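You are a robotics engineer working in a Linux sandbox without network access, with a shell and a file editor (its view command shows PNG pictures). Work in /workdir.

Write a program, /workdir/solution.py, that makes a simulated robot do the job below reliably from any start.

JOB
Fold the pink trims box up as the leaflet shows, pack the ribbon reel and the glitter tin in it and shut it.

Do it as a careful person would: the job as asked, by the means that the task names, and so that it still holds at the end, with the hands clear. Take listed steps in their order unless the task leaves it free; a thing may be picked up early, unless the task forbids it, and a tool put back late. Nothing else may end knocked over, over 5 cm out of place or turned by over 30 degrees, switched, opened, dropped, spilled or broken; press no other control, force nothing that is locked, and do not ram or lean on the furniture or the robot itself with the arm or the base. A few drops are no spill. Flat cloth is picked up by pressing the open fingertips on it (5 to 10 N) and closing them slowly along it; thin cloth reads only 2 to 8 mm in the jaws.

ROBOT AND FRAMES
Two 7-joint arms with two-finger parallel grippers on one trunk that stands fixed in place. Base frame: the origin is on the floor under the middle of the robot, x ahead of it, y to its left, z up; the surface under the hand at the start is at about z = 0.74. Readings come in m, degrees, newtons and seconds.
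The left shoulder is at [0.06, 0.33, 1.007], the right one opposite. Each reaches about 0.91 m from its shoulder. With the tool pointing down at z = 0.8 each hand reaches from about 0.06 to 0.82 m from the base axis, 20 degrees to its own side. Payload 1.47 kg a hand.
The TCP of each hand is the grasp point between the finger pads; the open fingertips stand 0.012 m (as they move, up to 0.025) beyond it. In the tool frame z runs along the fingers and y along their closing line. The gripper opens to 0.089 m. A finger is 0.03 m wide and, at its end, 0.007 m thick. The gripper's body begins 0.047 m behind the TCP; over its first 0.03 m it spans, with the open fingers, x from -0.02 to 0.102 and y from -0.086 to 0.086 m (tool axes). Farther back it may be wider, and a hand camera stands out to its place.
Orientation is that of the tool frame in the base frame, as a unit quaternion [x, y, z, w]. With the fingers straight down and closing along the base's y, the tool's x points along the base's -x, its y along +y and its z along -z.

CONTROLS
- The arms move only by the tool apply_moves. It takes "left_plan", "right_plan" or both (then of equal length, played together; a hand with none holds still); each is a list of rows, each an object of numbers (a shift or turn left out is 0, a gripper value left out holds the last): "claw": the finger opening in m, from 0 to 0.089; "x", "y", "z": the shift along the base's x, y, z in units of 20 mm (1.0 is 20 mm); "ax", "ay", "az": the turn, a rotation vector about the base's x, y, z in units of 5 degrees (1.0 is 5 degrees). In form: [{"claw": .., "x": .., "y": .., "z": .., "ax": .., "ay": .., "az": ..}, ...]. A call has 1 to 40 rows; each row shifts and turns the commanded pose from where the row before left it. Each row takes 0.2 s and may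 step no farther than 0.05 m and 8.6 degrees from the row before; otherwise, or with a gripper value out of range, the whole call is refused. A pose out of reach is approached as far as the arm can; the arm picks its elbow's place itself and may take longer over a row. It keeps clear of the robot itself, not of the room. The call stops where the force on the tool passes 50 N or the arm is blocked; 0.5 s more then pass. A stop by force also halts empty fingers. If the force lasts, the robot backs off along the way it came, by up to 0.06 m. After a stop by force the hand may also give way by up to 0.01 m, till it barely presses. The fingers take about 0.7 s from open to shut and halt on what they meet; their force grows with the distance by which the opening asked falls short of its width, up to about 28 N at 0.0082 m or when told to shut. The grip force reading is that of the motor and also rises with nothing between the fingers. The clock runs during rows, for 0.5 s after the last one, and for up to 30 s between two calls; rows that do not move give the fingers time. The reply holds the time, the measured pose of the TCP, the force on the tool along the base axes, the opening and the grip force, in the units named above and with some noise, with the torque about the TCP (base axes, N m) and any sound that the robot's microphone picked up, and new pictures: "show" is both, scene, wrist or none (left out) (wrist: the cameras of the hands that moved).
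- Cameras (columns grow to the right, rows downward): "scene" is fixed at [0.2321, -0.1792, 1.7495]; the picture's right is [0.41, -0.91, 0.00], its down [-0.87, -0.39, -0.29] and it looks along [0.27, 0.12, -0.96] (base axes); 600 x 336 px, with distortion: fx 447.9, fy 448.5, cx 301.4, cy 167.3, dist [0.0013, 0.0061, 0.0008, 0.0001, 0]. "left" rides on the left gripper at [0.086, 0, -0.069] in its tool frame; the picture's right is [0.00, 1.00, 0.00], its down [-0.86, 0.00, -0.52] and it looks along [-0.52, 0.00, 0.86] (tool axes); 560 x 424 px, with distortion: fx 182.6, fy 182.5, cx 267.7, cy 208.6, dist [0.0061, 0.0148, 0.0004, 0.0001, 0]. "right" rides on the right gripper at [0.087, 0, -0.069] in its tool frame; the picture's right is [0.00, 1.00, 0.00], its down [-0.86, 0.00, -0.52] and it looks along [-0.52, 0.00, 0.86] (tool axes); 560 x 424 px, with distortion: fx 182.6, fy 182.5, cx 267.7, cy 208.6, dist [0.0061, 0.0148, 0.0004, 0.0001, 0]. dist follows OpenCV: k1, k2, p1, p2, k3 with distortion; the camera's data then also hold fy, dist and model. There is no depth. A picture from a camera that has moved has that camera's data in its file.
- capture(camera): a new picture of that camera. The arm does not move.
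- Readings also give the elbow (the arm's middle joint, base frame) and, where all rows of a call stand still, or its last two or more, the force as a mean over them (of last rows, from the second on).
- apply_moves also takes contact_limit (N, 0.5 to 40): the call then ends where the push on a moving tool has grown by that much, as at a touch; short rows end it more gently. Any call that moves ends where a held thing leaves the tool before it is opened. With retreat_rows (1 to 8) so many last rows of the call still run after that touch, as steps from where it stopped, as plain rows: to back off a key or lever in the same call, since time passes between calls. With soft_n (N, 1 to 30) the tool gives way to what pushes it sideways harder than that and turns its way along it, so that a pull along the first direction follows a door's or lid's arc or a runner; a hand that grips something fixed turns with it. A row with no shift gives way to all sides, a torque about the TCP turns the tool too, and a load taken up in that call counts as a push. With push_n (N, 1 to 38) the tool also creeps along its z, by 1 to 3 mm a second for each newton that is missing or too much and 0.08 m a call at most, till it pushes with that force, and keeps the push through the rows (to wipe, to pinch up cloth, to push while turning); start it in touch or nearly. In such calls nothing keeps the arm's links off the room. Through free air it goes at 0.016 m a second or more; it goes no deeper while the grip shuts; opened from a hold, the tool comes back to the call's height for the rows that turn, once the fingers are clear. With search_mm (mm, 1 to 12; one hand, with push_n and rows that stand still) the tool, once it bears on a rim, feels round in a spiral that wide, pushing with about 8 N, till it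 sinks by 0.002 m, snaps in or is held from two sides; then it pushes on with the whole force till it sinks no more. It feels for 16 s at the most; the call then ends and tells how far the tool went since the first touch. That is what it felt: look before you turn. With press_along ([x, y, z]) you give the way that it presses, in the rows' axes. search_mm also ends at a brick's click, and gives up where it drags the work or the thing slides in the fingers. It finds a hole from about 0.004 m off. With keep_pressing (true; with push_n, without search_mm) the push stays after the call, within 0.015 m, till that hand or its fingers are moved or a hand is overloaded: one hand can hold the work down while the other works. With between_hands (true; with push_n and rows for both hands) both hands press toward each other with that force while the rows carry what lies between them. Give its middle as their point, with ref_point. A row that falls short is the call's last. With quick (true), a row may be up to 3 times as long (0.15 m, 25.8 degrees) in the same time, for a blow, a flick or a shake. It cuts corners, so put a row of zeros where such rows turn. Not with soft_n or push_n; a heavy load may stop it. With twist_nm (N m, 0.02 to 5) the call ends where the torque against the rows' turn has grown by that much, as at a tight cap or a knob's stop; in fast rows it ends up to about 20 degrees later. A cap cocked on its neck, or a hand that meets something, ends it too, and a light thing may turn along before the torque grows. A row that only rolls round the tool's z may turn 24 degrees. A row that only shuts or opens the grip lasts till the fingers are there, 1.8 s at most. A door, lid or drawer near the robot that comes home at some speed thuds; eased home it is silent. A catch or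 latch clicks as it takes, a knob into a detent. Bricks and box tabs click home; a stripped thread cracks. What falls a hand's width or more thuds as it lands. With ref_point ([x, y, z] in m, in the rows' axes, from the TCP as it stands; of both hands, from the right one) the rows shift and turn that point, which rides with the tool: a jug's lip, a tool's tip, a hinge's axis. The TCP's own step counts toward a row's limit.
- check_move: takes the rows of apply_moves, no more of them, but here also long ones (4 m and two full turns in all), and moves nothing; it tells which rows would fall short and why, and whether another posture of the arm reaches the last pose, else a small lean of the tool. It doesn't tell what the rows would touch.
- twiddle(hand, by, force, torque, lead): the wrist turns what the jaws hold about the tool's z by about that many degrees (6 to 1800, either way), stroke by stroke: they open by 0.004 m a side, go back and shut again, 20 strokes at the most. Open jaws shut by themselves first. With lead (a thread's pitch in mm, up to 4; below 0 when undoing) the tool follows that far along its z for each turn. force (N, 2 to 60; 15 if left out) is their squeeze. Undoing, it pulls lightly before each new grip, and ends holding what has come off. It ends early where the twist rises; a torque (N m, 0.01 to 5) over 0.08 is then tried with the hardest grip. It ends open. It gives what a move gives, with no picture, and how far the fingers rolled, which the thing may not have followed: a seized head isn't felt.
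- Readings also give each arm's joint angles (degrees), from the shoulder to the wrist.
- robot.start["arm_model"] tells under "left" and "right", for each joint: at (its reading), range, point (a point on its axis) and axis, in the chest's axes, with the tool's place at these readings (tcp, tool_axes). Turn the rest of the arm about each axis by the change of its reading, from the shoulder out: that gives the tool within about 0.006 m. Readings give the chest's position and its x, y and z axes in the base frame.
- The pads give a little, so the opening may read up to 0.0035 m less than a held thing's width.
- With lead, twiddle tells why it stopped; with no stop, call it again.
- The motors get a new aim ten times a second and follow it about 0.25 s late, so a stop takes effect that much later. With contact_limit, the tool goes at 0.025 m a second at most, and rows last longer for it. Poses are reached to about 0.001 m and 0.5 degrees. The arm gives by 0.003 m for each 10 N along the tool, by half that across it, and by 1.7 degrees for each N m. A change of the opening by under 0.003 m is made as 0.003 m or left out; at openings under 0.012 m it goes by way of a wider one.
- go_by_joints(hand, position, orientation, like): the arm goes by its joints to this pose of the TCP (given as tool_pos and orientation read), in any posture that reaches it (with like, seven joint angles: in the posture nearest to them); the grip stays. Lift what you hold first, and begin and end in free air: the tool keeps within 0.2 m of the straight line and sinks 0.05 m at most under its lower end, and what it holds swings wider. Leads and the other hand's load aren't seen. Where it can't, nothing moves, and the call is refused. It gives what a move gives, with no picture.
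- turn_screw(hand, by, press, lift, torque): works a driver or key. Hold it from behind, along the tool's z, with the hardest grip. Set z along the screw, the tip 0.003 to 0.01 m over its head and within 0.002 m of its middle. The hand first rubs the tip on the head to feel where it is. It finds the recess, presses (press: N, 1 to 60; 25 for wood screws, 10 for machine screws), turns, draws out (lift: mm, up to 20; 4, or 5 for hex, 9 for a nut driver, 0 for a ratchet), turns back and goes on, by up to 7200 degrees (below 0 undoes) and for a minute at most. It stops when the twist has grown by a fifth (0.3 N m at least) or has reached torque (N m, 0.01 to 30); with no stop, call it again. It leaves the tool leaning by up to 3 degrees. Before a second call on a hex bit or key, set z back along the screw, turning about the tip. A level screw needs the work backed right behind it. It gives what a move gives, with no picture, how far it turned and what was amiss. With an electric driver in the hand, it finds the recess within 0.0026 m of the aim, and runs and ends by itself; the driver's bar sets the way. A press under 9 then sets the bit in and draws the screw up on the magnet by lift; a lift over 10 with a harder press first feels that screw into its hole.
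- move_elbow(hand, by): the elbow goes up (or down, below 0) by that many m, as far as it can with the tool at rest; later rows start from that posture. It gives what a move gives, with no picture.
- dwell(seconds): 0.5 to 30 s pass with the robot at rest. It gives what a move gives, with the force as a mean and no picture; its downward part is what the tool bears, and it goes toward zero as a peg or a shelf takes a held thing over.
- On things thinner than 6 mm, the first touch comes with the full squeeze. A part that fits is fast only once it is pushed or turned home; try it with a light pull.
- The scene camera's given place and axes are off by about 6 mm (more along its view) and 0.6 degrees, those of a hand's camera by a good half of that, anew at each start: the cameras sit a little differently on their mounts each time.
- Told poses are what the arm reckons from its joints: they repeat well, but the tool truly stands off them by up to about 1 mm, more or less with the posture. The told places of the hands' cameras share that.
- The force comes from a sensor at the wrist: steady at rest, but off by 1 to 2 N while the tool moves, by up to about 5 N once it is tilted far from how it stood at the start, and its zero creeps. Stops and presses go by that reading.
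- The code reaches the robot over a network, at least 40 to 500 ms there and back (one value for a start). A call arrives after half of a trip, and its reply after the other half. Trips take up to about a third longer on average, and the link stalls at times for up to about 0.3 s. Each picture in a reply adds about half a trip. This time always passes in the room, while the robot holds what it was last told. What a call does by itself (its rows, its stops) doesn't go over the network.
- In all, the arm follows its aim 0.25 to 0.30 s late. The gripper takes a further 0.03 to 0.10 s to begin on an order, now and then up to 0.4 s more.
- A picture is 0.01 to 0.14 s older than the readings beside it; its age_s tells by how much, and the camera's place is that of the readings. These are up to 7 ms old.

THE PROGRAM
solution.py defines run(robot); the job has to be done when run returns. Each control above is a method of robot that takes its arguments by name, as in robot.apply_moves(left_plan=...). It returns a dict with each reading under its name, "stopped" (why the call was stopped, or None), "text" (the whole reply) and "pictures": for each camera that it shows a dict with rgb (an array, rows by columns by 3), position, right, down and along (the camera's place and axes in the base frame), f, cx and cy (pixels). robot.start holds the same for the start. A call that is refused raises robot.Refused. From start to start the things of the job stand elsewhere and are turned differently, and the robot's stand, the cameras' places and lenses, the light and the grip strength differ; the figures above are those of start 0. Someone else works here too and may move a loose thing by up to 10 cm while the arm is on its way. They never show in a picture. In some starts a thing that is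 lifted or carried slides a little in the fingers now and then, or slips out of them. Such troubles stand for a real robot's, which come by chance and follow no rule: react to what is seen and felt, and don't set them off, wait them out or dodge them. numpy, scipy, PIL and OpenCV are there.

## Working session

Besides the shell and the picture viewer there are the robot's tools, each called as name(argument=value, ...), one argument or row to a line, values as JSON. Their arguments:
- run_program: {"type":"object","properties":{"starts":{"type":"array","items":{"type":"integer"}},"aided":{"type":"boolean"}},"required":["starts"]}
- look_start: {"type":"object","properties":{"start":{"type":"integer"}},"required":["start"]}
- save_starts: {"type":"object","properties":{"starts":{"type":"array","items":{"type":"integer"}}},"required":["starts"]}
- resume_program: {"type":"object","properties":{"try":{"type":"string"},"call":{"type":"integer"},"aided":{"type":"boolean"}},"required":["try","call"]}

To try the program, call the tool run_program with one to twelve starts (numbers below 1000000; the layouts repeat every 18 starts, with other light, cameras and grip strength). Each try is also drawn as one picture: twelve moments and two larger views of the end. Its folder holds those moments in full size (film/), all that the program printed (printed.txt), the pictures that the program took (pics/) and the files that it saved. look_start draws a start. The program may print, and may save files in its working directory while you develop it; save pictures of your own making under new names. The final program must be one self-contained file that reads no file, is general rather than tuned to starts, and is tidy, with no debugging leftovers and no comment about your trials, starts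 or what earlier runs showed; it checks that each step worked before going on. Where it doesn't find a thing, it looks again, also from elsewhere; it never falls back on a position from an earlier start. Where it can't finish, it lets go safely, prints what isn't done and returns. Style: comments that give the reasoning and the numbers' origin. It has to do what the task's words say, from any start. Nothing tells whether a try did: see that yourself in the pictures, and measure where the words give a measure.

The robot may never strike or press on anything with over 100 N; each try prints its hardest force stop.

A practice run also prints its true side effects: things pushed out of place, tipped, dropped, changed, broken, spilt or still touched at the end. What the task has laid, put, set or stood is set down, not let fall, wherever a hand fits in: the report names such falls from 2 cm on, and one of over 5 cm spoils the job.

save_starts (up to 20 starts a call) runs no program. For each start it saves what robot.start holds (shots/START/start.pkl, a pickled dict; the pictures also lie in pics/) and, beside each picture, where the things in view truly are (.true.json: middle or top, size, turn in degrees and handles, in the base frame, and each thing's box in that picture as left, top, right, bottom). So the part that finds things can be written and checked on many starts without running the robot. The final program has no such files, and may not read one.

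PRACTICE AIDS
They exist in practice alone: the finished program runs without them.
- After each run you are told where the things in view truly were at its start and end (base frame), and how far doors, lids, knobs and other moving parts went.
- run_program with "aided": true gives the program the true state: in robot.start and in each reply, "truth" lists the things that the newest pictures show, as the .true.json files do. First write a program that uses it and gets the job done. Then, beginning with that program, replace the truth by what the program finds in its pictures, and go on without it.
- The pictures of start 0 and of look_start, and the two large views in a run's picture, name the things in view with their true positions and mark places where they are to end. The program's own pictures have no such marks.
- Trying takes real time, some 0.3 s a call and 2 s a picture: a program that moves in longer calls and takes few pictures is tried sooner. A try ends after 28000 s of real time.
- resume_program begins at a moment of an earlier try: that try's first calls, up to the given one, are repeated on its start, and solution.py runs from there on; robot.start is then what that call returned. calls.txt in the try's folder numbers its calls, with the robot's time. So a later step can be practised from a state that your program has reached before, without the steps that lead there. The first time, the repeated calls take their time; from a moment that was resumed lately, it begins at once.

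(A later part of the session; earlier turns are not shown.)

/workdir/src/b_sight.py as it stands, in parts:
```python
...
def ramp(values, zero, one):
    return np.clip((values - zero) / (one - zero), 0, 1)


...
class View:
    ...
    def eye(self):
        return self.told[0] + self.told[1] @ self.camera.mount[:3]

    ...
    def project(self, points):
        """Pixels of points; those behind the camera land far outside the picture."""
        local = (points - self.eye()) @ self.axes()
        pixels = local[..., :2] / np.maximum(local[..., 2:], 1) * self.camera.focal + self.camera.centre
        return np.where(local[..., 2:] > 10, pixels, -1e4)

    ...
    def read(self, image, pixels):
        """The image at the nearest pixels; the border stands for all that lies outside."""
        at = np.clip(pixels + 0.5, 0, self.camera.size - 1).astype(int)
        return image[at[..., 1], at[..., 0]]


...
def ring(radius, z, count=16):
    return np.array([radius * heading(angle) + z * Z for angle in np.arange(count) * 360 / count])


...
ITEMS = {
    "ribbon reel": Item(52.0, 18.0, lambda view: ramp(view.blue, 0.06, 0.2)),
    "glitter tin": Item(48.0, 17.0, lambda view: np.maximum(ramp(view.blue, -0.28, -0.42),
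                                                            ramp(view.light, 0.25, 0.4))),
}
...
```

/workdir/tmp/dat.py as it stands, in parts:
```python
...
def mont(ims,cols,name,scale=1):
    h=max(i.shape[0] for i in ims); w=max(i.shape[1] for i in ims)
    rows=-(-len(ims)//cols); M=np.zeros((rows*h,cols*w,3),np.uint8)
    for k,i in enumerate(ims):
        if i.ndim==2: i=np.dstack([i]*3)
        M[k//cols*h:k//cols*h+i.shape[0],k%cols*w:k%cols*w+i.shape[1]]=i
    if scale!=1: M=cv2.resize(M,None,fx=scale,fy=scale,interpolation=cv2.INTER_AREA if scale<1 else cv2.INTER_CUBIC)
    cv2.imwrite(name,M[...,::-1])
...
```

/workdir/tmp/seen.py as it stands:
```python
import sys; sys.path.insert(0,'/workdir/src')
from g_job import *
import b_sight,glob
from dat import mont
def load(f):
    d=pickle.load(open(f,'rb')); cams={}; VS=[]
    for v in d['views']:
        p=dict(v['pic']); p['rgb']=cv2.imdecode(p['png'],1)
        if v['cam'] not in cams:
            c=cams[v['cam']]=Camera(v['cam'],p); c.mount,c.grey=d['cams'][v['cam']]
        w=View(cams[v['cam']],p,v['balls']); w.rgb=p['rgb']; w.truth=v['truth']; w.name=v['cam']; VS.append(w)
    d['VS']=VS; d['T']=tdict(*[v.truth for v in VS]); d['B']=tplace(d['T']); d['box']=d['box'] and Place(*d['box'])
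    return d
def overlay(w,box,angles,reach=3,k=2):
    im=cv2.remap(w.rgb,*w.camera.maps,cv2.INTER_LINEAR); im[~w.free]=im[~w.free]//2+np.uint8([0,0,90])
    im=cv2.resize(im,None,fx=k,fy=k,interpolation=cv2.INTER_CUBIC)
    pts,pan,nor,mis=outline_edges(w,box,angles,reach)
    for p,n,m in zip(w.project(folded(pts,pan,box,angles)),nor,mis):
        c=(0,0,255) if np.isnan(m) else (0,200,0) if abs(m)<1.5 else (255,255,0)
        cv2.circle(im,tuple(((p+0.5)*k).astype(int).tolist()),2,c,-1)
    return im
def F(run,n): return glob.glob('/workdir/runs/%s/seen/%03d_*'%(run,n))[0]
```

```bash
cd /workdir; grep -v " jump " runs/056_start0/dev.txt | awk '!/tip\[ ?[0-9]{3}\.[0-9]? +-?[0-9]{3}/' | sed 's/ LBE=8[89]//; s/ RBE=88//' | cut -c1-190
```

```text
#191 ===== crease the inner wall 0 real 321 sim 455
#191 plan left  score 19 spare 35 hold [91.5 18.  26. ] z[  0. -53. -85.] x[  0.  85. -53.]
#195 glance 542 -193 167.6 share 0.95/92 err[-0.4  0.5] -0.0
#196   r tip[94.5 17.7 70.4] e[ 0.1 -0.3 -0.6] F[0.3 0.3 0.3] w56
#197   r tip[94.4 17.8 25.4] e[-0.1 -0.2 -0.6] F[0.4 0.2 0.3] w56
#198   r tip[91.4 18.  25.1] e[-0.   0.1 -0.7] F[ 0.3 -0.   0.4] w3
#201 glance 543 -189 168.0 share 0.94/153 err[-0.6 -3.8] 0.1
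#202   l tip[  29.9 -182.3  128.9] e[-0.2  0.2 -0.4] F[-0.7  0.3 -0.4] w0
#203   l tip[ 32.2 -39.8  15.8] e[2.3 7.9 3.6] F[0.3 7.  1.9] w0 FW=89 IW=64 LFE=90 LS=90 RFE=90 RS=90 WT=96
#205   l tip[ 30.5 -30.1  73.2] e[ 0.4  0.  -1.4] F[-0.6 -0.  -0.8] w0
#206   l tip[ 29.6 -30.6 164.2] e[-0.4 -0.5  0.6] F[-0.7  0.4 -0.3] w0
#208   r tip[91.6 21.2 26.4] e[-0.2 -0.1 -0.5] F[0.4 0.4 0.5] w46
#209   r tip[ 91.4  21.9 165.3] e[-0.4  0.7 -0. ] F[0.4 0.1 0.2] w46
#214 survey 542 -193 168.1 share 0.98/464 err[-0.3  0.7] 0.2 | FW=47/50 WT=58/55 IW=37/35 RS=77/77/88 RFE=80/80 LS=77/77 LBE=90/89 LFE=79/80 | best 50/56/38:0 60/25/8:-733 45/25/8:-1431
#214 ===== roll the inner wall over 0 real 368 sim 508
#214 plan left  score 33 spare 35 hold [-91.5   0.   26. ] z[  0. -34. -94.] x[  0.  94. -34.]
#218 glance 542 -193 168.4 share 0.94/106 err[-0.6  0.6] 0.6
#219   r tip[-95.2  -0.   70.9] e[-0.7 -0.2 -0. ] F[ 0.2 -0.1  0.4] w56
#220   r tip[-94.8  -0.1  25.3] e[-0.3 -0.3 -0.6] F[ 0.3 -0.   0.1] w56
#221   r tip[-91.5  -0.3  25.1] e[ 0.1 -0.3 -0.7] F[0.3 0.3 0.3] w3
#224 glance 542 -193 168.3 share 0.84/113 err[-0.3  0. ] -0.0
#225   l tip[  -0.2 -101.2  167.9] e[-0.1  0.1 -0.2] F[-0.3  0.1 -0.2] w89
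#226   l tip[  -0.1 -101.6   82.3] e[-0.1 -0.3  0.4] F[-0.4 -0.2 -0.1] w89 FW=48 IW=35 LFE=87 LS=90 RFE=80 RS=76 WT=55
#227   l tip[ -0.1 -72.2  48.2] e[-0.2  0.3  0.7] F[-0.2  0.1 -0.6] w89 FW=48 IW=35 LFE=87 LS=90 RFE=80 RS=76 WT=55
#228   l tip[  0.  -64.7  57.8] e[ 0.  -0.2  1.1] F[-0.5 -0.1 -0.7] w89 FW=50 IW=35 LFE=87 LS=90 RFE=80 RS=76 WT=55
#229   l tip[ -0.3 -57.7  62.8] e[-0.4 -0.6  0.3] F[-0.8 -1.  -1.2] w89 FW=61 IW=35 LFE=88 LS=90 RFE=80 RS=76 WT=55
#230   l tip[ -0.2 -49.2  67.1] e[-0.2 -0.8  0.6] F[-0.3 -1.8 -1.4] w89 FW=74 IW=33 LFE=89 LS=90 RFE=88 RS=75 WT=52
#231   l tip[ -0.5 -39.9  69.2] e[-0.4 -0.9  1.1] F[-0.1 -3.2 -1.5] w89 FW=86 IW=32 LFE=89 LS=90 RFE=103 RS=76 WT=48
#232   l tip[ -1.6 -49.8  47.5] e[-1.4 -0.5  3.9] F[-0.2 -2.3  3.1] w64 FW=87 IW=37 LFE=89 LS=90 RFE=100 RS=78 WT=44
#233   l tip[ -1.8 -47.3  39.1] e[-1.7  1.3  7. ] F[-0.2 -2.1  1.1] w61 FW=90 IW=43 LFE=90 LS=90 RFE=107 RS=82 WT=48 :: stopped in row 2 (left hand): the held thing left the tool; the comman
#234   l tip[ -1.9 -47.2  37.1] e[-1.6  1.5  5. ] F[-0.4 -0.1  6.5] w62 FW=90 IW=44 LFE=90 LS=90 RFE=107 RS=83 WT=50
#235   l tip[ -2.1 -47.9  38.4] e[-1.9  1.2 11. ] F[ 0.4 -0.4  2.2] w56 FW=90 IW=48 LFE=90 LS=90 RFE=107 RS=85 WT=50 :: stopped in row 2 (left hand): the held thing left the tool; the comman
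#236   l tip[ -2.6 -48.   35.9] e[-2.4  1.1  8.6] F[ 0.2 -0.8  2. ] w56 FW=90 IW=48 LFE=90 LS=90 RFE=106 RS=86 WT=54 :: stopped in row 2 (left hand): the held thing left the tool; the comman
#237   l tip[ -0.1 -49.3  26. ] e[ 0.   0.3 -0.9] F[-1.4 -0.8  1.2] w55 FW=84 IW=46 LFE=89 LS=90 RFE=89 RS=88 WT=71
#238   l tip[  0.7 -50.2  21.5] e[ 0.8  0.7 -1.2] F[ 0.1 -1.3  0.7] w48 FW=86 IW=52 LFE=89 LS=90 RFE=89 RS=89 WT=76
#239   l tip[  0.5 -52.7  18.5] e[ 0.5  0.9 -0.6] F[ 1.  -1.1  1.9] w40 FW=87 IW=55 LFE=90 LS=90 RFE=89 RS=89 WT=82
#240   l tip[  0.5 -56.4  15.3] e[ 0.4  0.4 -0.6] F[ 0.2 -0.8  1. ] w33 FW=88 IW=60 LFE=90 LS=90 RFE=90 RS=89 WT=88
#241   l tip[  0.6 -60.4  12.8] e[ 0.6  0.1 -0.6] F[-0.7 -0.5  0.3] w24 FW=89 IW=66 LFE=90 LS=90 RFE=90 RS=90 WT=94 :: stopped in row 2 (left hand): the held thing left the tool; the command
#242   l tip[ -0.2 -60.9  12.8] e[-0.2 -0.5 -0.6] F[-0.1 -0.4 -0.3] w24 FW=89 IW=66 LFE=90 LS=90 RFE=90 RS=90 WT=95
#243   l tip[ -0.  -66.5  14.4] e[0.  1.7 1.1] F[0.1 3.3 1. ] w18 FW=89 IW=92 LFE=90 LS=90 RFE=90 RS=88 WT=77
#244   l tip[ -0.1 -66.7  14.4] e[-0.   1.5  1.1] F[0.  3.2 0.9] w17 FW=89 IW=93 LFE=90 LS=90 RFE=90 RS=88 WT=76
#245   l tip[ -0.4 -68.7  26.1] e[-0.3 -0.3  0.1] F[-0.3  0.3 -0.7] w88
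#245 MISS the inner wall did not come home
#246   l tip[ -0.  -68.9 134.8] e[ 0.1 -0.4  0.2] F[-0.4  0.  -0.7] w88
#248   r tip[-91.2   2.   26.3] e[ 0.4  1.5 -0.7] F[ 0.  -0.1 -0.1] w46
#249   r tip[-91.5   1.8 136.1] e[ 0.1  1.3 -0.3] F[0.2 0.1 0.2] w46
#254 survey 541 -196 168.7 share 0.96/458 err[-0.7  0.4] 0.2 | FW=48/52 WT=60/55 IW=41/49 RS=78/78/88 RFE=81/80 LS=78/77 LBE=90/89 LFE=81/81 | best 50/56/38:1326 65/56/38:1131 35/56/38:1125
#254 ===== roll the inner wall over 1 real 440 sim 581
#254 plan left  score 31 spare 35 hold [-91.5   0.   26. ] z[  0. -34. -94.] x[  0.  94. -34.]
#258 glance 541 -196 169.0 share 0.92/102 err[-0.9  0.7] 0.5
#259   r tip[-94.6  -0.2  71.9] e[-0.1 -0.3  0.9] F[ 0.5 -0.2  0.2] w56
#260   r tip[-94.9  -0.1  26.3] e[-0.4 -0.1  0.3] F[ 0.4 -0.1  0.1] w56
#261   r tip[-92.2  -0.6  26.4] e[-0.7 -0.4  0.5] F[0.4 0.1 0.6] w3
#263 glance 540 -196 168.8 share 0.94/99 err[-0.4  0.1] -0.1
#264   l tip[  -0.2 -101.4  163. ] e[-0.2 -0.6  0.8] F[-0.   0.2 -0.7] w88
#265   l tip[   0.  -101.5   82.6] e[ 0.1 -0.8  0.4] F[-0.3  0.1 -0.4] w88 FW=50 IW=49 LFE=87 LS=90 RFE=80 RS=77 WT=55
#266   l tip[ -0.2 -72.2  48.3] e[-0.1 -0.4  0.5] F[-0.3  0.1 -0.3] w88 FW=50 IW=49 LFE=87 LS=90 RFE=80 RS=77 WT=55
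#267   l tip[ -0.4 -64.3  56. ] e[-0.4 -0.2 -1. ] F[-0.2  0.3 -0.4] w88 FW=50 IW=49 LFE=87 LS=90 RFE=80 RS=77 WT=55
#268   l tip[ -0.1 -56.7  62.2] e[ 0.  -0.1 -0.6] F[ 0.1 -0.9 -1.2] w89 FW=61 IW=47 LFE=88 LS=90 RFE=84 RS=77 WT=51
#269   l tip[ -0.3 -48.7  66.5] e[-0.4 -0.7 -0.1] F[ 0.2 -1.7 -1.3] w89 FW=74 IW=45 LFE=89 LS=90 RFE=95 RS=77 WT=48
#270   l tip[ -0.5 -40.5  68. ] e[-0.5 -1.6 -0. ] F[ 0.4 -3.1 -1.8] w89 FW=85 IW=44 LFE=89 LS=90 RFE=107 RS=78 WT=46
#271   l tip[ -0.7 -50.1  45.1] e[-0.6 -0.5  1.4] F[-0.4 -2.3  1.5] w66 FW=83 IW=45 LFE=89 LS=90 RFE=90 RS=80 WT=43
#272   l tip[ -0.8 -47.5  36.4] e[-0.8  1.1  4.6] F[-0.8 -0.9  4.7] w61 FW=90 IW=59 LFE=90 LS=90 RFE=99 RS=82 WT=38
#273   l tip[ -1.2 -48.8  33.7] e[-1.3  0.3  6.5] F[-0.2 -2.  -0.5] w55 FW=88 IW=64 LFE=90 LS=90 RFE=96 RS=84 WT=45 :: stopped in row 2 (left hand): the held thing left the tool; the command
#274   l tip[ -1.5 -49.   28.8] e[-1.6  0.3  2. ] F[-0.5 -2.   1.9] w54 FW=85 IW=61 LFE=89 LS=90 RFE=89 RS=85 WT=55
#275   l tip[  0.1 -50.4  22.9] e[0.  0.4 0.2] F[-0.  -0.9  1.3] w48 FW=87 IW=66 LFE=89 LS=90 RFE=89 RS=86 WT=62
#276   l tip[ -0.6 -52.8  19.8] e[-0.7  0.6  0.6] F[-0.2 -1.3 -0.1] w40 FW=87 IW=70 LFE=90 LS=90 RFE=89 RS=87 WT=67
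#277   l tip[ -0.2 -56.1  16.7] e[-0.2  0.6  0.8] F[ 0.2 -1.3  0.6] w33 FW=88 IW=78 LFE=90 LS=90 RFE=89 RS=87 WT=70
#278   l tip[ -0.  -60.5  14.3] e[0.1 0.  0.9] F[-0.2 -1.2  1.1] w24 FW=89 IW=84 LFE=90 LS=90 RFE=90 RS=88 WT=77
#279   l tip[ -0.5 -68.4  14.8] e[-0.4  0.1  1.3] F[-1.4  0.   0.9] w10 FW=90 IW=109 LFE=90 LS=90 RFE=90 RS=88 WT=71
#280   l tip[ -0.8 -68.6  14.7] e[-0.6 -0.   1.2] F[-0.3 -0.5  3.1] w9 FW=90 IW=108 LFE=90 LS=90 RFE=90 RS=88 WT=72
#281   l tip[ -0.4 -67.2  64.6] e[-0.4  0.9  0.6] F[ 0.1  0.4 -0.4] w0 FW=90 IW=102 LFE=90 LS=90 RFE=90 RS=89 WT=77
#282   l tip[ -1.  -66.3  56.2] e[-0.9 -0.3 14.2] F[-0.6 -0.1  1. ] w0 FW=90 IW=97 LFE=90 LS=90 RFE=90 RS=89 WT=82 :: heard: click, click stopped in row 1 (left hand): TOUCH
#283   l tip[ -0.9 -66.2 134.5] e[ 0.2  0.  -0.1] F[-0.5  0.3 -0.2] w0
#285   r tip[-91.9   1.7  27.5] e[-0.4  1.4  0.4] F[ 0.2 -0.2  0.1] w46
#286   r tip[-92.    1.2 135. ] e[-0.6  1.  -0.3] F[0.6 0.2 0.2] w46
#291 survey 541 -198 169.3 share 0.95/373 err[-0.6  0.4] 0.1 | FW=87/90 WT=80/82 IW=99/97 RS=89/89/88 RFE=90/? LS=90/90/89 LFE=90/90 | best 90/80/99/90/90/90/90:0 65/56/38:-1098 50/56/38:-13
#291 ===== fold up the right lid wing 0 real 508 sim 653
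#291   place [488.5 -60.  180. ] spare 31, here 0
#291 plan left  score 35 spare 35
#295 glance 543 -196 168.6 share 0.79/106 err[-2. -2.] -0.5
#296   l tip[ 94.1  -0.4 108.6] e[-0.5 -0.4 -0.1] F[-0.3  0.8 -0.5] w46
#297   l tip[94.   0.2 73.1] e[-0.6  0.2  0.2] F[-0.4  0.7  0.1] w46
#298   l tip[94.4 -0.3 28. ] e[-0.2 -0.4  0.1] F[-0.2  0.7 -0.6] w46
#299   l tip[91.4 -0.4 27.7] e[-0.1 -0.4 -0. ] F[ 0.2  0.5 -0.5] w3
#301   l tip[91.4 -0.2 29.2] e[-0.1 -0.1 -0.4] F[ 0.1  0.7 -0.6] w46
#302   l tip[ 91.1  -0.5 109.3] e[-0.4 -0.4  0.1] F[ 0.4  0.6 -0.3] w46
#307 survey 488 -61 180.1 share 0.97/366 err[ 0.7 -0.4] 0.3 | FW=88/90 WT=80/82 IW=99/97 RS=90/89 RBE=90/88 RFE=90/90 LS=90/90/89 LFE=89/90
#307 plan left hinge[ 87. 208.] along[-0. -1.] cam[0. 1.] score 23 spare 31 hold [-40. 220.   3.] z[ 26. -46. -85.] x[-63.  58. -51.]
#311 glance 489 -62 179.8 share 0.89/209 err[-1.   0.9] -0.1
#312   r tip[-34.4 207.8  73.7] e[-0.3 -0.2  0.4] F[-0.1 -0.3 -0.2] w0
#313   r tip[-34.7 207.8  14.2] e[-0.6 -0.2 -0.1] F[ 0.3 -0.3  0.1] w0
#314   r tip[-35.1 208.1  10.3] e[-1.   0.1 -4.1] F[10.4  0.5 25. ] w0
#315   r tip[-35.  208.   10.2] e[-4.6 -0.5  0. ] F[ 1.7 -1.1 23.4] w0
#317 glance 489 -61 179.8 share 0.88/136 err[-0.1 -0.3] 0.0
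#318   l tip[ 95.2 204.2 117.7] e[-0.2  0.   0.6] F[ 0.2  0.6 -0.6] w89
#319   l tip[ 98.3 203.9  16.4] e[-0.1 -0.3 -0.1] F[ 0.2  0.5 -0.5] w89
#320   l tip[ 96.2 204.3   9.7] e[-0.2  0.1  0.6] F[ 0.4  0.5 -0.4] w89
#321   l tip[ 96.5 204.2   9.3] e[0.1 0.  1. ] F[ 0.3  0.8 -0.6] w89
#322   l tip[ 97.  204.6   8.8] e[0.5 0.4 1. ] F[0.2 0.4 1.7] w89
#323   l tip[ 87.8 205.4   8.8] e[2.9 1.  0.7] F[ 3.7 -1.3  3.8] w89
#324   l tip[ 87.7 205.5   8.8] e[4.5 1.1 0.6] F[ 5.7 -0.2  2.6] w89
#325   l tip[ 27.6 207.9  52.8] e[ 1.  -0.1 -0.1] F[2.4 0.8 1.8] w89
#326   l tip[ 71.8 208.1  45.7] e[0.3 0.1 0.4] F[ 0.3  0.6 -0.6] w89
#328   l tip[ 49.6 208.    7.4] e[-1.   0.   3.6] F[ 0.9 -1.9  5.5] w0
#333   r tip[-29.  209.2  97.6] e[  5.7   1.1 -14. ] F[ 0.3 -0.5 -0.5] w0
#338 survey 489 -61 180.1 share 0.97/371 err[ 0.9 -0.9] 0.2 | FW=88/90 WT=80/82 IW=99/97 RS=90/89 RLW=99/99 RBE=90/88 RFE=90/90 LS=90/90/89 LFE=89/90 | best 95:0 80:-73 70:-127
#338 ===== fold up the left lid wing 0 real 583 sim 753
#338 plan right hinge[-87. 208.] along[ 0. -1.] cam[ 0. -1.] score 28 spare 35 hold [ 40. 160.   3.] z[  0.  34. -94.] x[100.  -0.   0.]
#342 glance 490 -62 180.1 share 0.91/142 err[0.1 0. ] 0.1
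#343   l tip[ 40.1 165.   66.4] e[ 0.2  0.3 -0.3] F[-0.3  0.7 -0.6] w0
#344   l tip[ 39.9 165.1   7.7] e[-0.   0.4  0. ] F[-0.2  0.8 -0.3] w0
#345   l tip[ 37.8 168.1   2.8] e[-1.9  3.  -5. ] F[ 5.3 -6.7 21.7] w0
#346   l tip[ 37.8 168.1   2.8] e[-2.7  3.6 -0.1] F[ 0.8 -0.  21.6] w0
#349 glance 492 -66 180.2 share 0.90/92 err[-0.3  1.3] 0.2
#350   r tip[-95.4 204.7 117.6] e[0.  0.6 0.5] F[ 0.4 -0.6 -0.4] w89
#351   r tip[-98.9 203.6  16.7] e[-0.5 -0.5  0.1] F[-0.3 -1.   0.2] w89
#352   r tip[-96.7 204.5   9.7] e[-0.3  0.4  0.6] F[-0.7 -0.6  1.4] w89
#353   r tip[-88.4 204.7  10.3] e[-3.5  0.4  0.9] F[-7.5 -0.7  0.4] w89
#354   r tip[-27.2 208.2  52.8] e[-0.7  0.2 -0.1] F[-3.1 -0.3  0. ] w89
#355   r tip[-71.4 208.2  44.9] e[ 0.1  0.3 -0.4] F[ 0.2 -0.7 -0.2] w89
#356   r tip[-132.4  208.3   21.7] e[-0.5  0.4  0.3] F[-0.1 -0.3  0.4] w0
#357   r tip[-51.2 207.8   7.9] e[-0.5 -0.2  4.1] F[ 0.7 -0.4  7.3] w0
#359   r tip[-103.8  208.2   34.3] e[0.  0.1 0.2] F[ 0.3 -1.   0.1] w0
#360   r tip[-103.7  208.3  109.3] e[0.2 0.3 0. ] F[ 0.5 -0.9  0.1] w0
#362   l tip[ 45.1 157.3  88.9] e[  4.3  -6.4 -21.7] F[-0.4  0.5 -1. ] w0
#367 survey 491 -63 179.3 share 0.97/377 err[1.  0.3] 0.3 | FW=87/90 WT=80/82 IW=99/97 RS=90/89 RLW=98/99 RBE=91/88 RFE=90/? LS=89/90 LLW=98/99/89 LFE=89/90 | best 95:0 80:-108 70:-271
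#367 ===== fold up the lid flap 0 real 638 sim 821
#367 plan right hinge[  0.  257.8] along[-1.  0.] cam[-1.  0.] score 24 spare 35 hold [ 25. 150.   3.] z[-69.   0. -72.] x[ 51.  71. -49.]
#371 glance 493 -61 179.0 share 0.91/210 err[-1.  -1.2] 0.1
#372   l tip[ 14.8 142.9  75.2] e[0.  0.  0.3] F[-0.   0.9 -0.4] w0
#373   l tip[ 14.2 143.4  16.1] e[-0.6  0.5  0.2] F[ 0.4  0.5 -0.7] w0
#374   l tip[ 12.7 145.3   9.9] e[-1.9  2.3 -6.2] F[ 5.4 -5.9 20. ] w0
#375   l tip[ 12.7 145.3   9.8] e[-2.3  3.  -0.2] F[ 2.5 -2.5 23.2] w0
#378 glance 494 -66 179.0 share 0.86/169 err[-1.1  2. ] -0.1
#379   r tip[ -4.1 266.2 117.9] e[-0.5  0.5  0.7] F[ 0.2 -0.3  0.3] w89
#380   r tip[ -3.5 269.3  16.8] e[0.1 0.6 0.3] F[ 0.3 -0.4  0.3] w89
#381   r tip[ -3.6 267.1   9.7] e[0.  0.3 0.6] F[ 0.9 -0.5  0.9] w89
#382   r tip[ -3.7 267.1   9.6] e[-0.1  0.3  1.3] F[-0.2 -0.2  1.8] w89
#383   r tip[ -3.5 259.3   9.2] e[0.2 4.  0.4] F[0.8 5.2 3.1] w89
#384   r tip[  0.4 193.5  49. ] e[ 0.4  1.3 -0.2] F[0.8 2.6 1.4] w89
#386   r tip[ -0.2 236.2  50.5] e[-0.2  0.3  0.6] F[0.3 0.2 0.2] w89
#387   r tip[  0.3 236.  129.1] e[ 0.3  0.  -0.2] F[ 0.6 -0.3 -0.2] w89
#389   l tip[ 18.5 136.   94.2] e[  4.   -5.4 -20.1] F[ 0.3  0.3 -0.4] w0
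#394 survey 491 -60 179.0 share 0.97/377 err[ 1.  -1.2] 0.4 | FW=89/90 WT=80/82 IW=99/97 LF=76/77 RS=90/89 RLW=99/99 RBE=90/88 RFE=90/90 LS=89/89 LLW=98/99/89 LFE=89/90 | best 77:0 60:-183 0
#394 found ribbon reel in box [405.9 -97.2   0. ] 0.02 err [ -37.1 -242.2] true z 15 tilt 0
#394 ===== pack the ribbon reel 0 real 686 sim 884
#397 found board [476.8 116.9  48.6] 1.00 err [-0.2  0.9] true z 3 tilt 0
#397 found ribbon reel [442.9 144.8   0. ] 0.80 err [-0.1 -0.2] true z 15 tilt 0
#397 plan left  score 35 spare 35
#401 found ribbon reel [446.9 145.9   0. ] 0.79 err [3.9 0.9] true z 15 tilt 0
#402   l tip[  47.9 -205.5   45.1] e[ 0.6 -0.4  0.5] F[-0.3  0.6 -0.3] w76
#403   l tip[  47.8 -205.    15. ] e[0.5 0.1 0.4] F[-0.3  0.6 -0.4] w76
#404   l tip[  47.  -205.2    9.7] e[-0.3 -0.2  0.6] F[-0.2  1.   0.8] w52
#405   l tip[35.4  1.8 78. ] e[-0.5 -0.1 -0.3] F[-0.5  0.5 -0.4] w52
#406 glance 491 -60 178.8 share 0.75/107 err[ 1.1 -1.1] -0.0
#407   l tip[36.2  2.2 22.3] e[0.3 0.3 0.2] F[-0.2  0.8 -0.1] w52
#408   l tip[35.7  2.1  6.8] e[-0.2  0.1  6.9] F[-0.4  0.4 -0.1] w52 :: stopped in row 1 (left hand): TOUCH
#409   l tip[35.7  2.1  8.9] e[ 0.   0.  -0.1] F[-0.5  0.9 -0.1] w64
#410   l tip[ 36.3   1.6 108.5] e[ 0.6 -0.5 -0.3] F[-0.2  0.5 -0.9] w64
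#415 survey 491 -60 178.9 share 0.97/376 err[ 0.7 -1.2] 0.2 | FW=89/90 WT=80/82 IW=99/97 LF=76/77 RS=90/89 RLW=99/99 RBE=90/88 RFE=90/90 LS=90/89 LLW=98/?/89 LFE=89/90
#415 found ribbon reel in box [451.  -61.3   0. ] 0.84 err [0.  0.7] true z 12 tilt 0
#415 found glitter tin in box [526.3  53.7   0. ] 0.36 err [ 14.3 -33.3] true z 14 tilt 0
#415 ===== pack the glitter tin 0 real 709 sim 920
#418 found board [475.9 116.5  49.6] 1.00 err [-1.1  0.5] true z 3 tilt 0
#418 found glitter tin [509.8  88.5   0. ] 0.92 err [-2.2  1.5] true z 14 tilt 0
#418 plan left  score 35 spare 35
#422 found glitter tin [511.2  88.2   0. ] 0.45 err [-0.8  1.2] true z 14 tilt 0
#422 MISS the glitter tin is not where it was
#427 survey 491 -60 178.9 share 0.96/377 err[ 0.7 -1.2] 0.2 | FW=89/90 WT=80/82 IW=99/97 LF=76/77 RS=90/89 RLW=99/99 RBE=90/88 RFE=90/90 LS=89/89 LLW=98/?/89 LFE=89/90
#427 found glitter tin in box [526.2  53.8   0. ] 0.40 err [ 14.2 -33.2] true z 14 tilt 0
#427 ===== pack the glitter tin 1 real 723 sim 941
#430 found board [476.2 116.5  49.5] 1.00 err [-0.8  0.5] true z 3 tilt 0
#430 found glitter tin [510.5  88.8   0. ] 0.97 err [-1.5  1.8] true z 14 tilt 0
#430 plan right  score 29 spare 35
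#434 found glitter tin [512.5  86.3   0. ] 0.42 err [ 0.5 -0.7] true z 14 tilt 0
#434 MISS the glitter tin is not where it was
#438 survey 491 -60 178.9 share 0.96/378 err[ 0.6 -1.3] 0.2 | FW=89/90 WT=80/82 IW=99/97 LF=75/77 RS=90/89 RLW=99/99 RBE=90/88 RFE=90/? LS=90/89 LLW=98/99/89 LFE=89/90
#438 found glitter tin in box [526.4  53.8   0. ] 0.40 err [ 14.4 -33.2] true z 14 tilt 0
#438 ===== pack the glitter tin 2 real 737 sim 963
#439 ===== end real 739 sim 967
```

```bash
cd /workdir/tmp; python - <<'E'
from seen import *
ims=[]
for n,it in ((401,'ribbon reel'),(418,'glitter tin'),(422,'glitter tin'),(434,'glitter tin')):
    d=load(glob.glob('/workdir/runs/056_start0/seen/%d_%s*'%(n,it[:5]))[0]); w=d['VS'][0]
    c=np.array(d['T'][it]['centre'])*1000-[0,0,740]; p=w.project(c); r=int(70*182/np.linalg.norm(c-w.eye()))
    im=cv2.remap(w.rgb,*w.camera.maps,cv2.INTER_LINEAR)
    def crop(a): return cv2.resize(cv2.getRectSubPix(a,(2*r,2*r),tuple(p)),(260,260),interpolation=cv2.INTER_CUBIC)
    g=lambda a,lo,hi:(ramp(a,lo,hi)*255).astype(np.uint8)
    ims+=[crop(im),crop(g(w.blue,-0.9,0.3)),crop(g(w.red,-0.1,0.4)),crop(g(w.light,-1,0.5)),crop(g(ITEMS[it].colour(w),0,1))]
    for rad,z in((10,17),(16,17),(20,17),(22.5,17),(32,0),(40,0)):
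        q=w.project(c*[1,1,0]+ring(rad,6+z)); print(n,rad,'blue %.2f red %.2f light %.2f'%tuple(np.median(w.read(a,q)) for a in(w.blue,w.red,w.light)),end=' | ')
    print()
mont(ims,5,'m.png')
E
```

```text
401 10 blue 0.41 red 0.23 light -0.37 | 401 16 blue 0.42 red 0.23 light -0.38 | 401 20 blue 0.41 red 0.23 light -0.54 | 401 22.5 blue 0.20 red 0.14 light -0.24 | 401 32 blue -0.24 red 0.16 light -0.23 | 401 40 blue -0.26 red 0.15 light -0.06 | 
418 10 blue -0.01 red -0.05 light 0.42 | 418 16 blue -0.01 red -0.05 light 0.41 | 418 20 blue -0.08 red -0.04 light 0.41 | 418 22.5 blue -0.22 red 0.03 light 0.23 | 418 32 blue -0.27 red 0.15 light -0.05 | 418 40 blue -0.26 red 0.14 light -0.01 | 
422 10 blue -0.13 red 0.06 light 0.04 | 422 16 blue -0.13 red 0.06 light 0.07 | 422 20 blue -0.26 red 0.13 light -0.04 | 422 22.5 blue -0.51 red 0.20 light -0.36 | 422 32 blue -0.29 red 0.16 light -0.41 | 422 40 blue -0.28 red 0.15 light -0.27 | 
434 10 blue -0.13 red 0.07 light -0.19 | 434 16 blue -0.13 red 0.07 light -0.18 | 434 20 blue -0.31 red 0.14 light -0.29 | 434 22.5 blue -0.59 red 0.22 light -0.60 | 434 32 blue -0.32 red 0.19 light -0.69 | 434 40 blue -0.29 red 0.17 light -0.59 | 
```

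View /workdir/tmp/m.png

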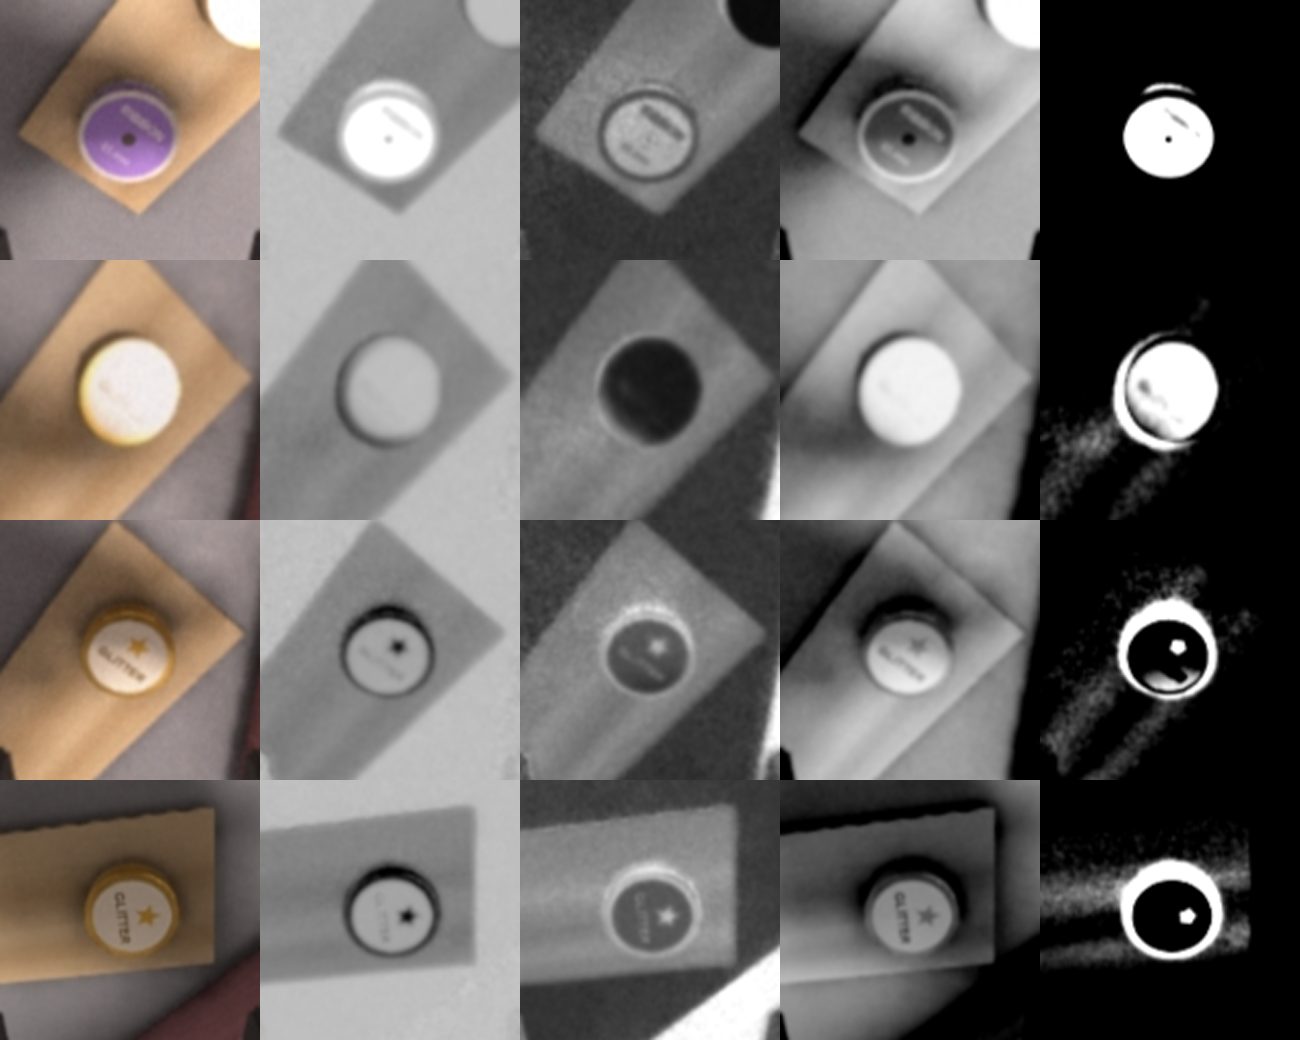

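```bash
cd /workdir; ls; ls src tmp; wc -l src/*.py; cat solution.py
```

```text
__pycache__
mont.py
old
ops.py
pics
runs
shots
solution.py
src
start0
tmp
vis.py
xl.py
src:
__pycache__
a_geom.py
b_arm.py
b_sight.py
c_rig.py
d_plan.py
devlog.py
e_moves.py
f_bench.py
g_job.py

tmp:
all_scene.png
armov.py
col.py
dat.py
left0.png
left1.png
m.png
m2.png
right0.png
right1.png
rnd.py
s1.txt
s2.txt
scan.py
scenes0.png
scenes1.png
seen.py
seq.py
t1.py
t2.py
t3.py
v1.py
v2.py
v3.py
v4.py
  184 src/a_geom.py
  104 src/b_arm.py
  346 src/b_sight.py
  139 src/c_rig.py
  147 src/d_plan.py
   87 src/devlog.py
  153 src/e_moves.py
  313 src/f_bench.py
  331 src/g_job.py
 1804 total
import sys; sys.path.insert(0,'/workdir/src')
from g_job import *
Dev.tries=2
Dev.resume=('055_start0',191)
import devlog; _m=make
import g_job
def mk(Job,robot):
    j=_m(Job,robot); Dev.step='crease the inner wall'; j.angles.update({'left side':76,'right side':76,'left back ear':89,'right back ear':89}); return j
g_job.make=mk
```

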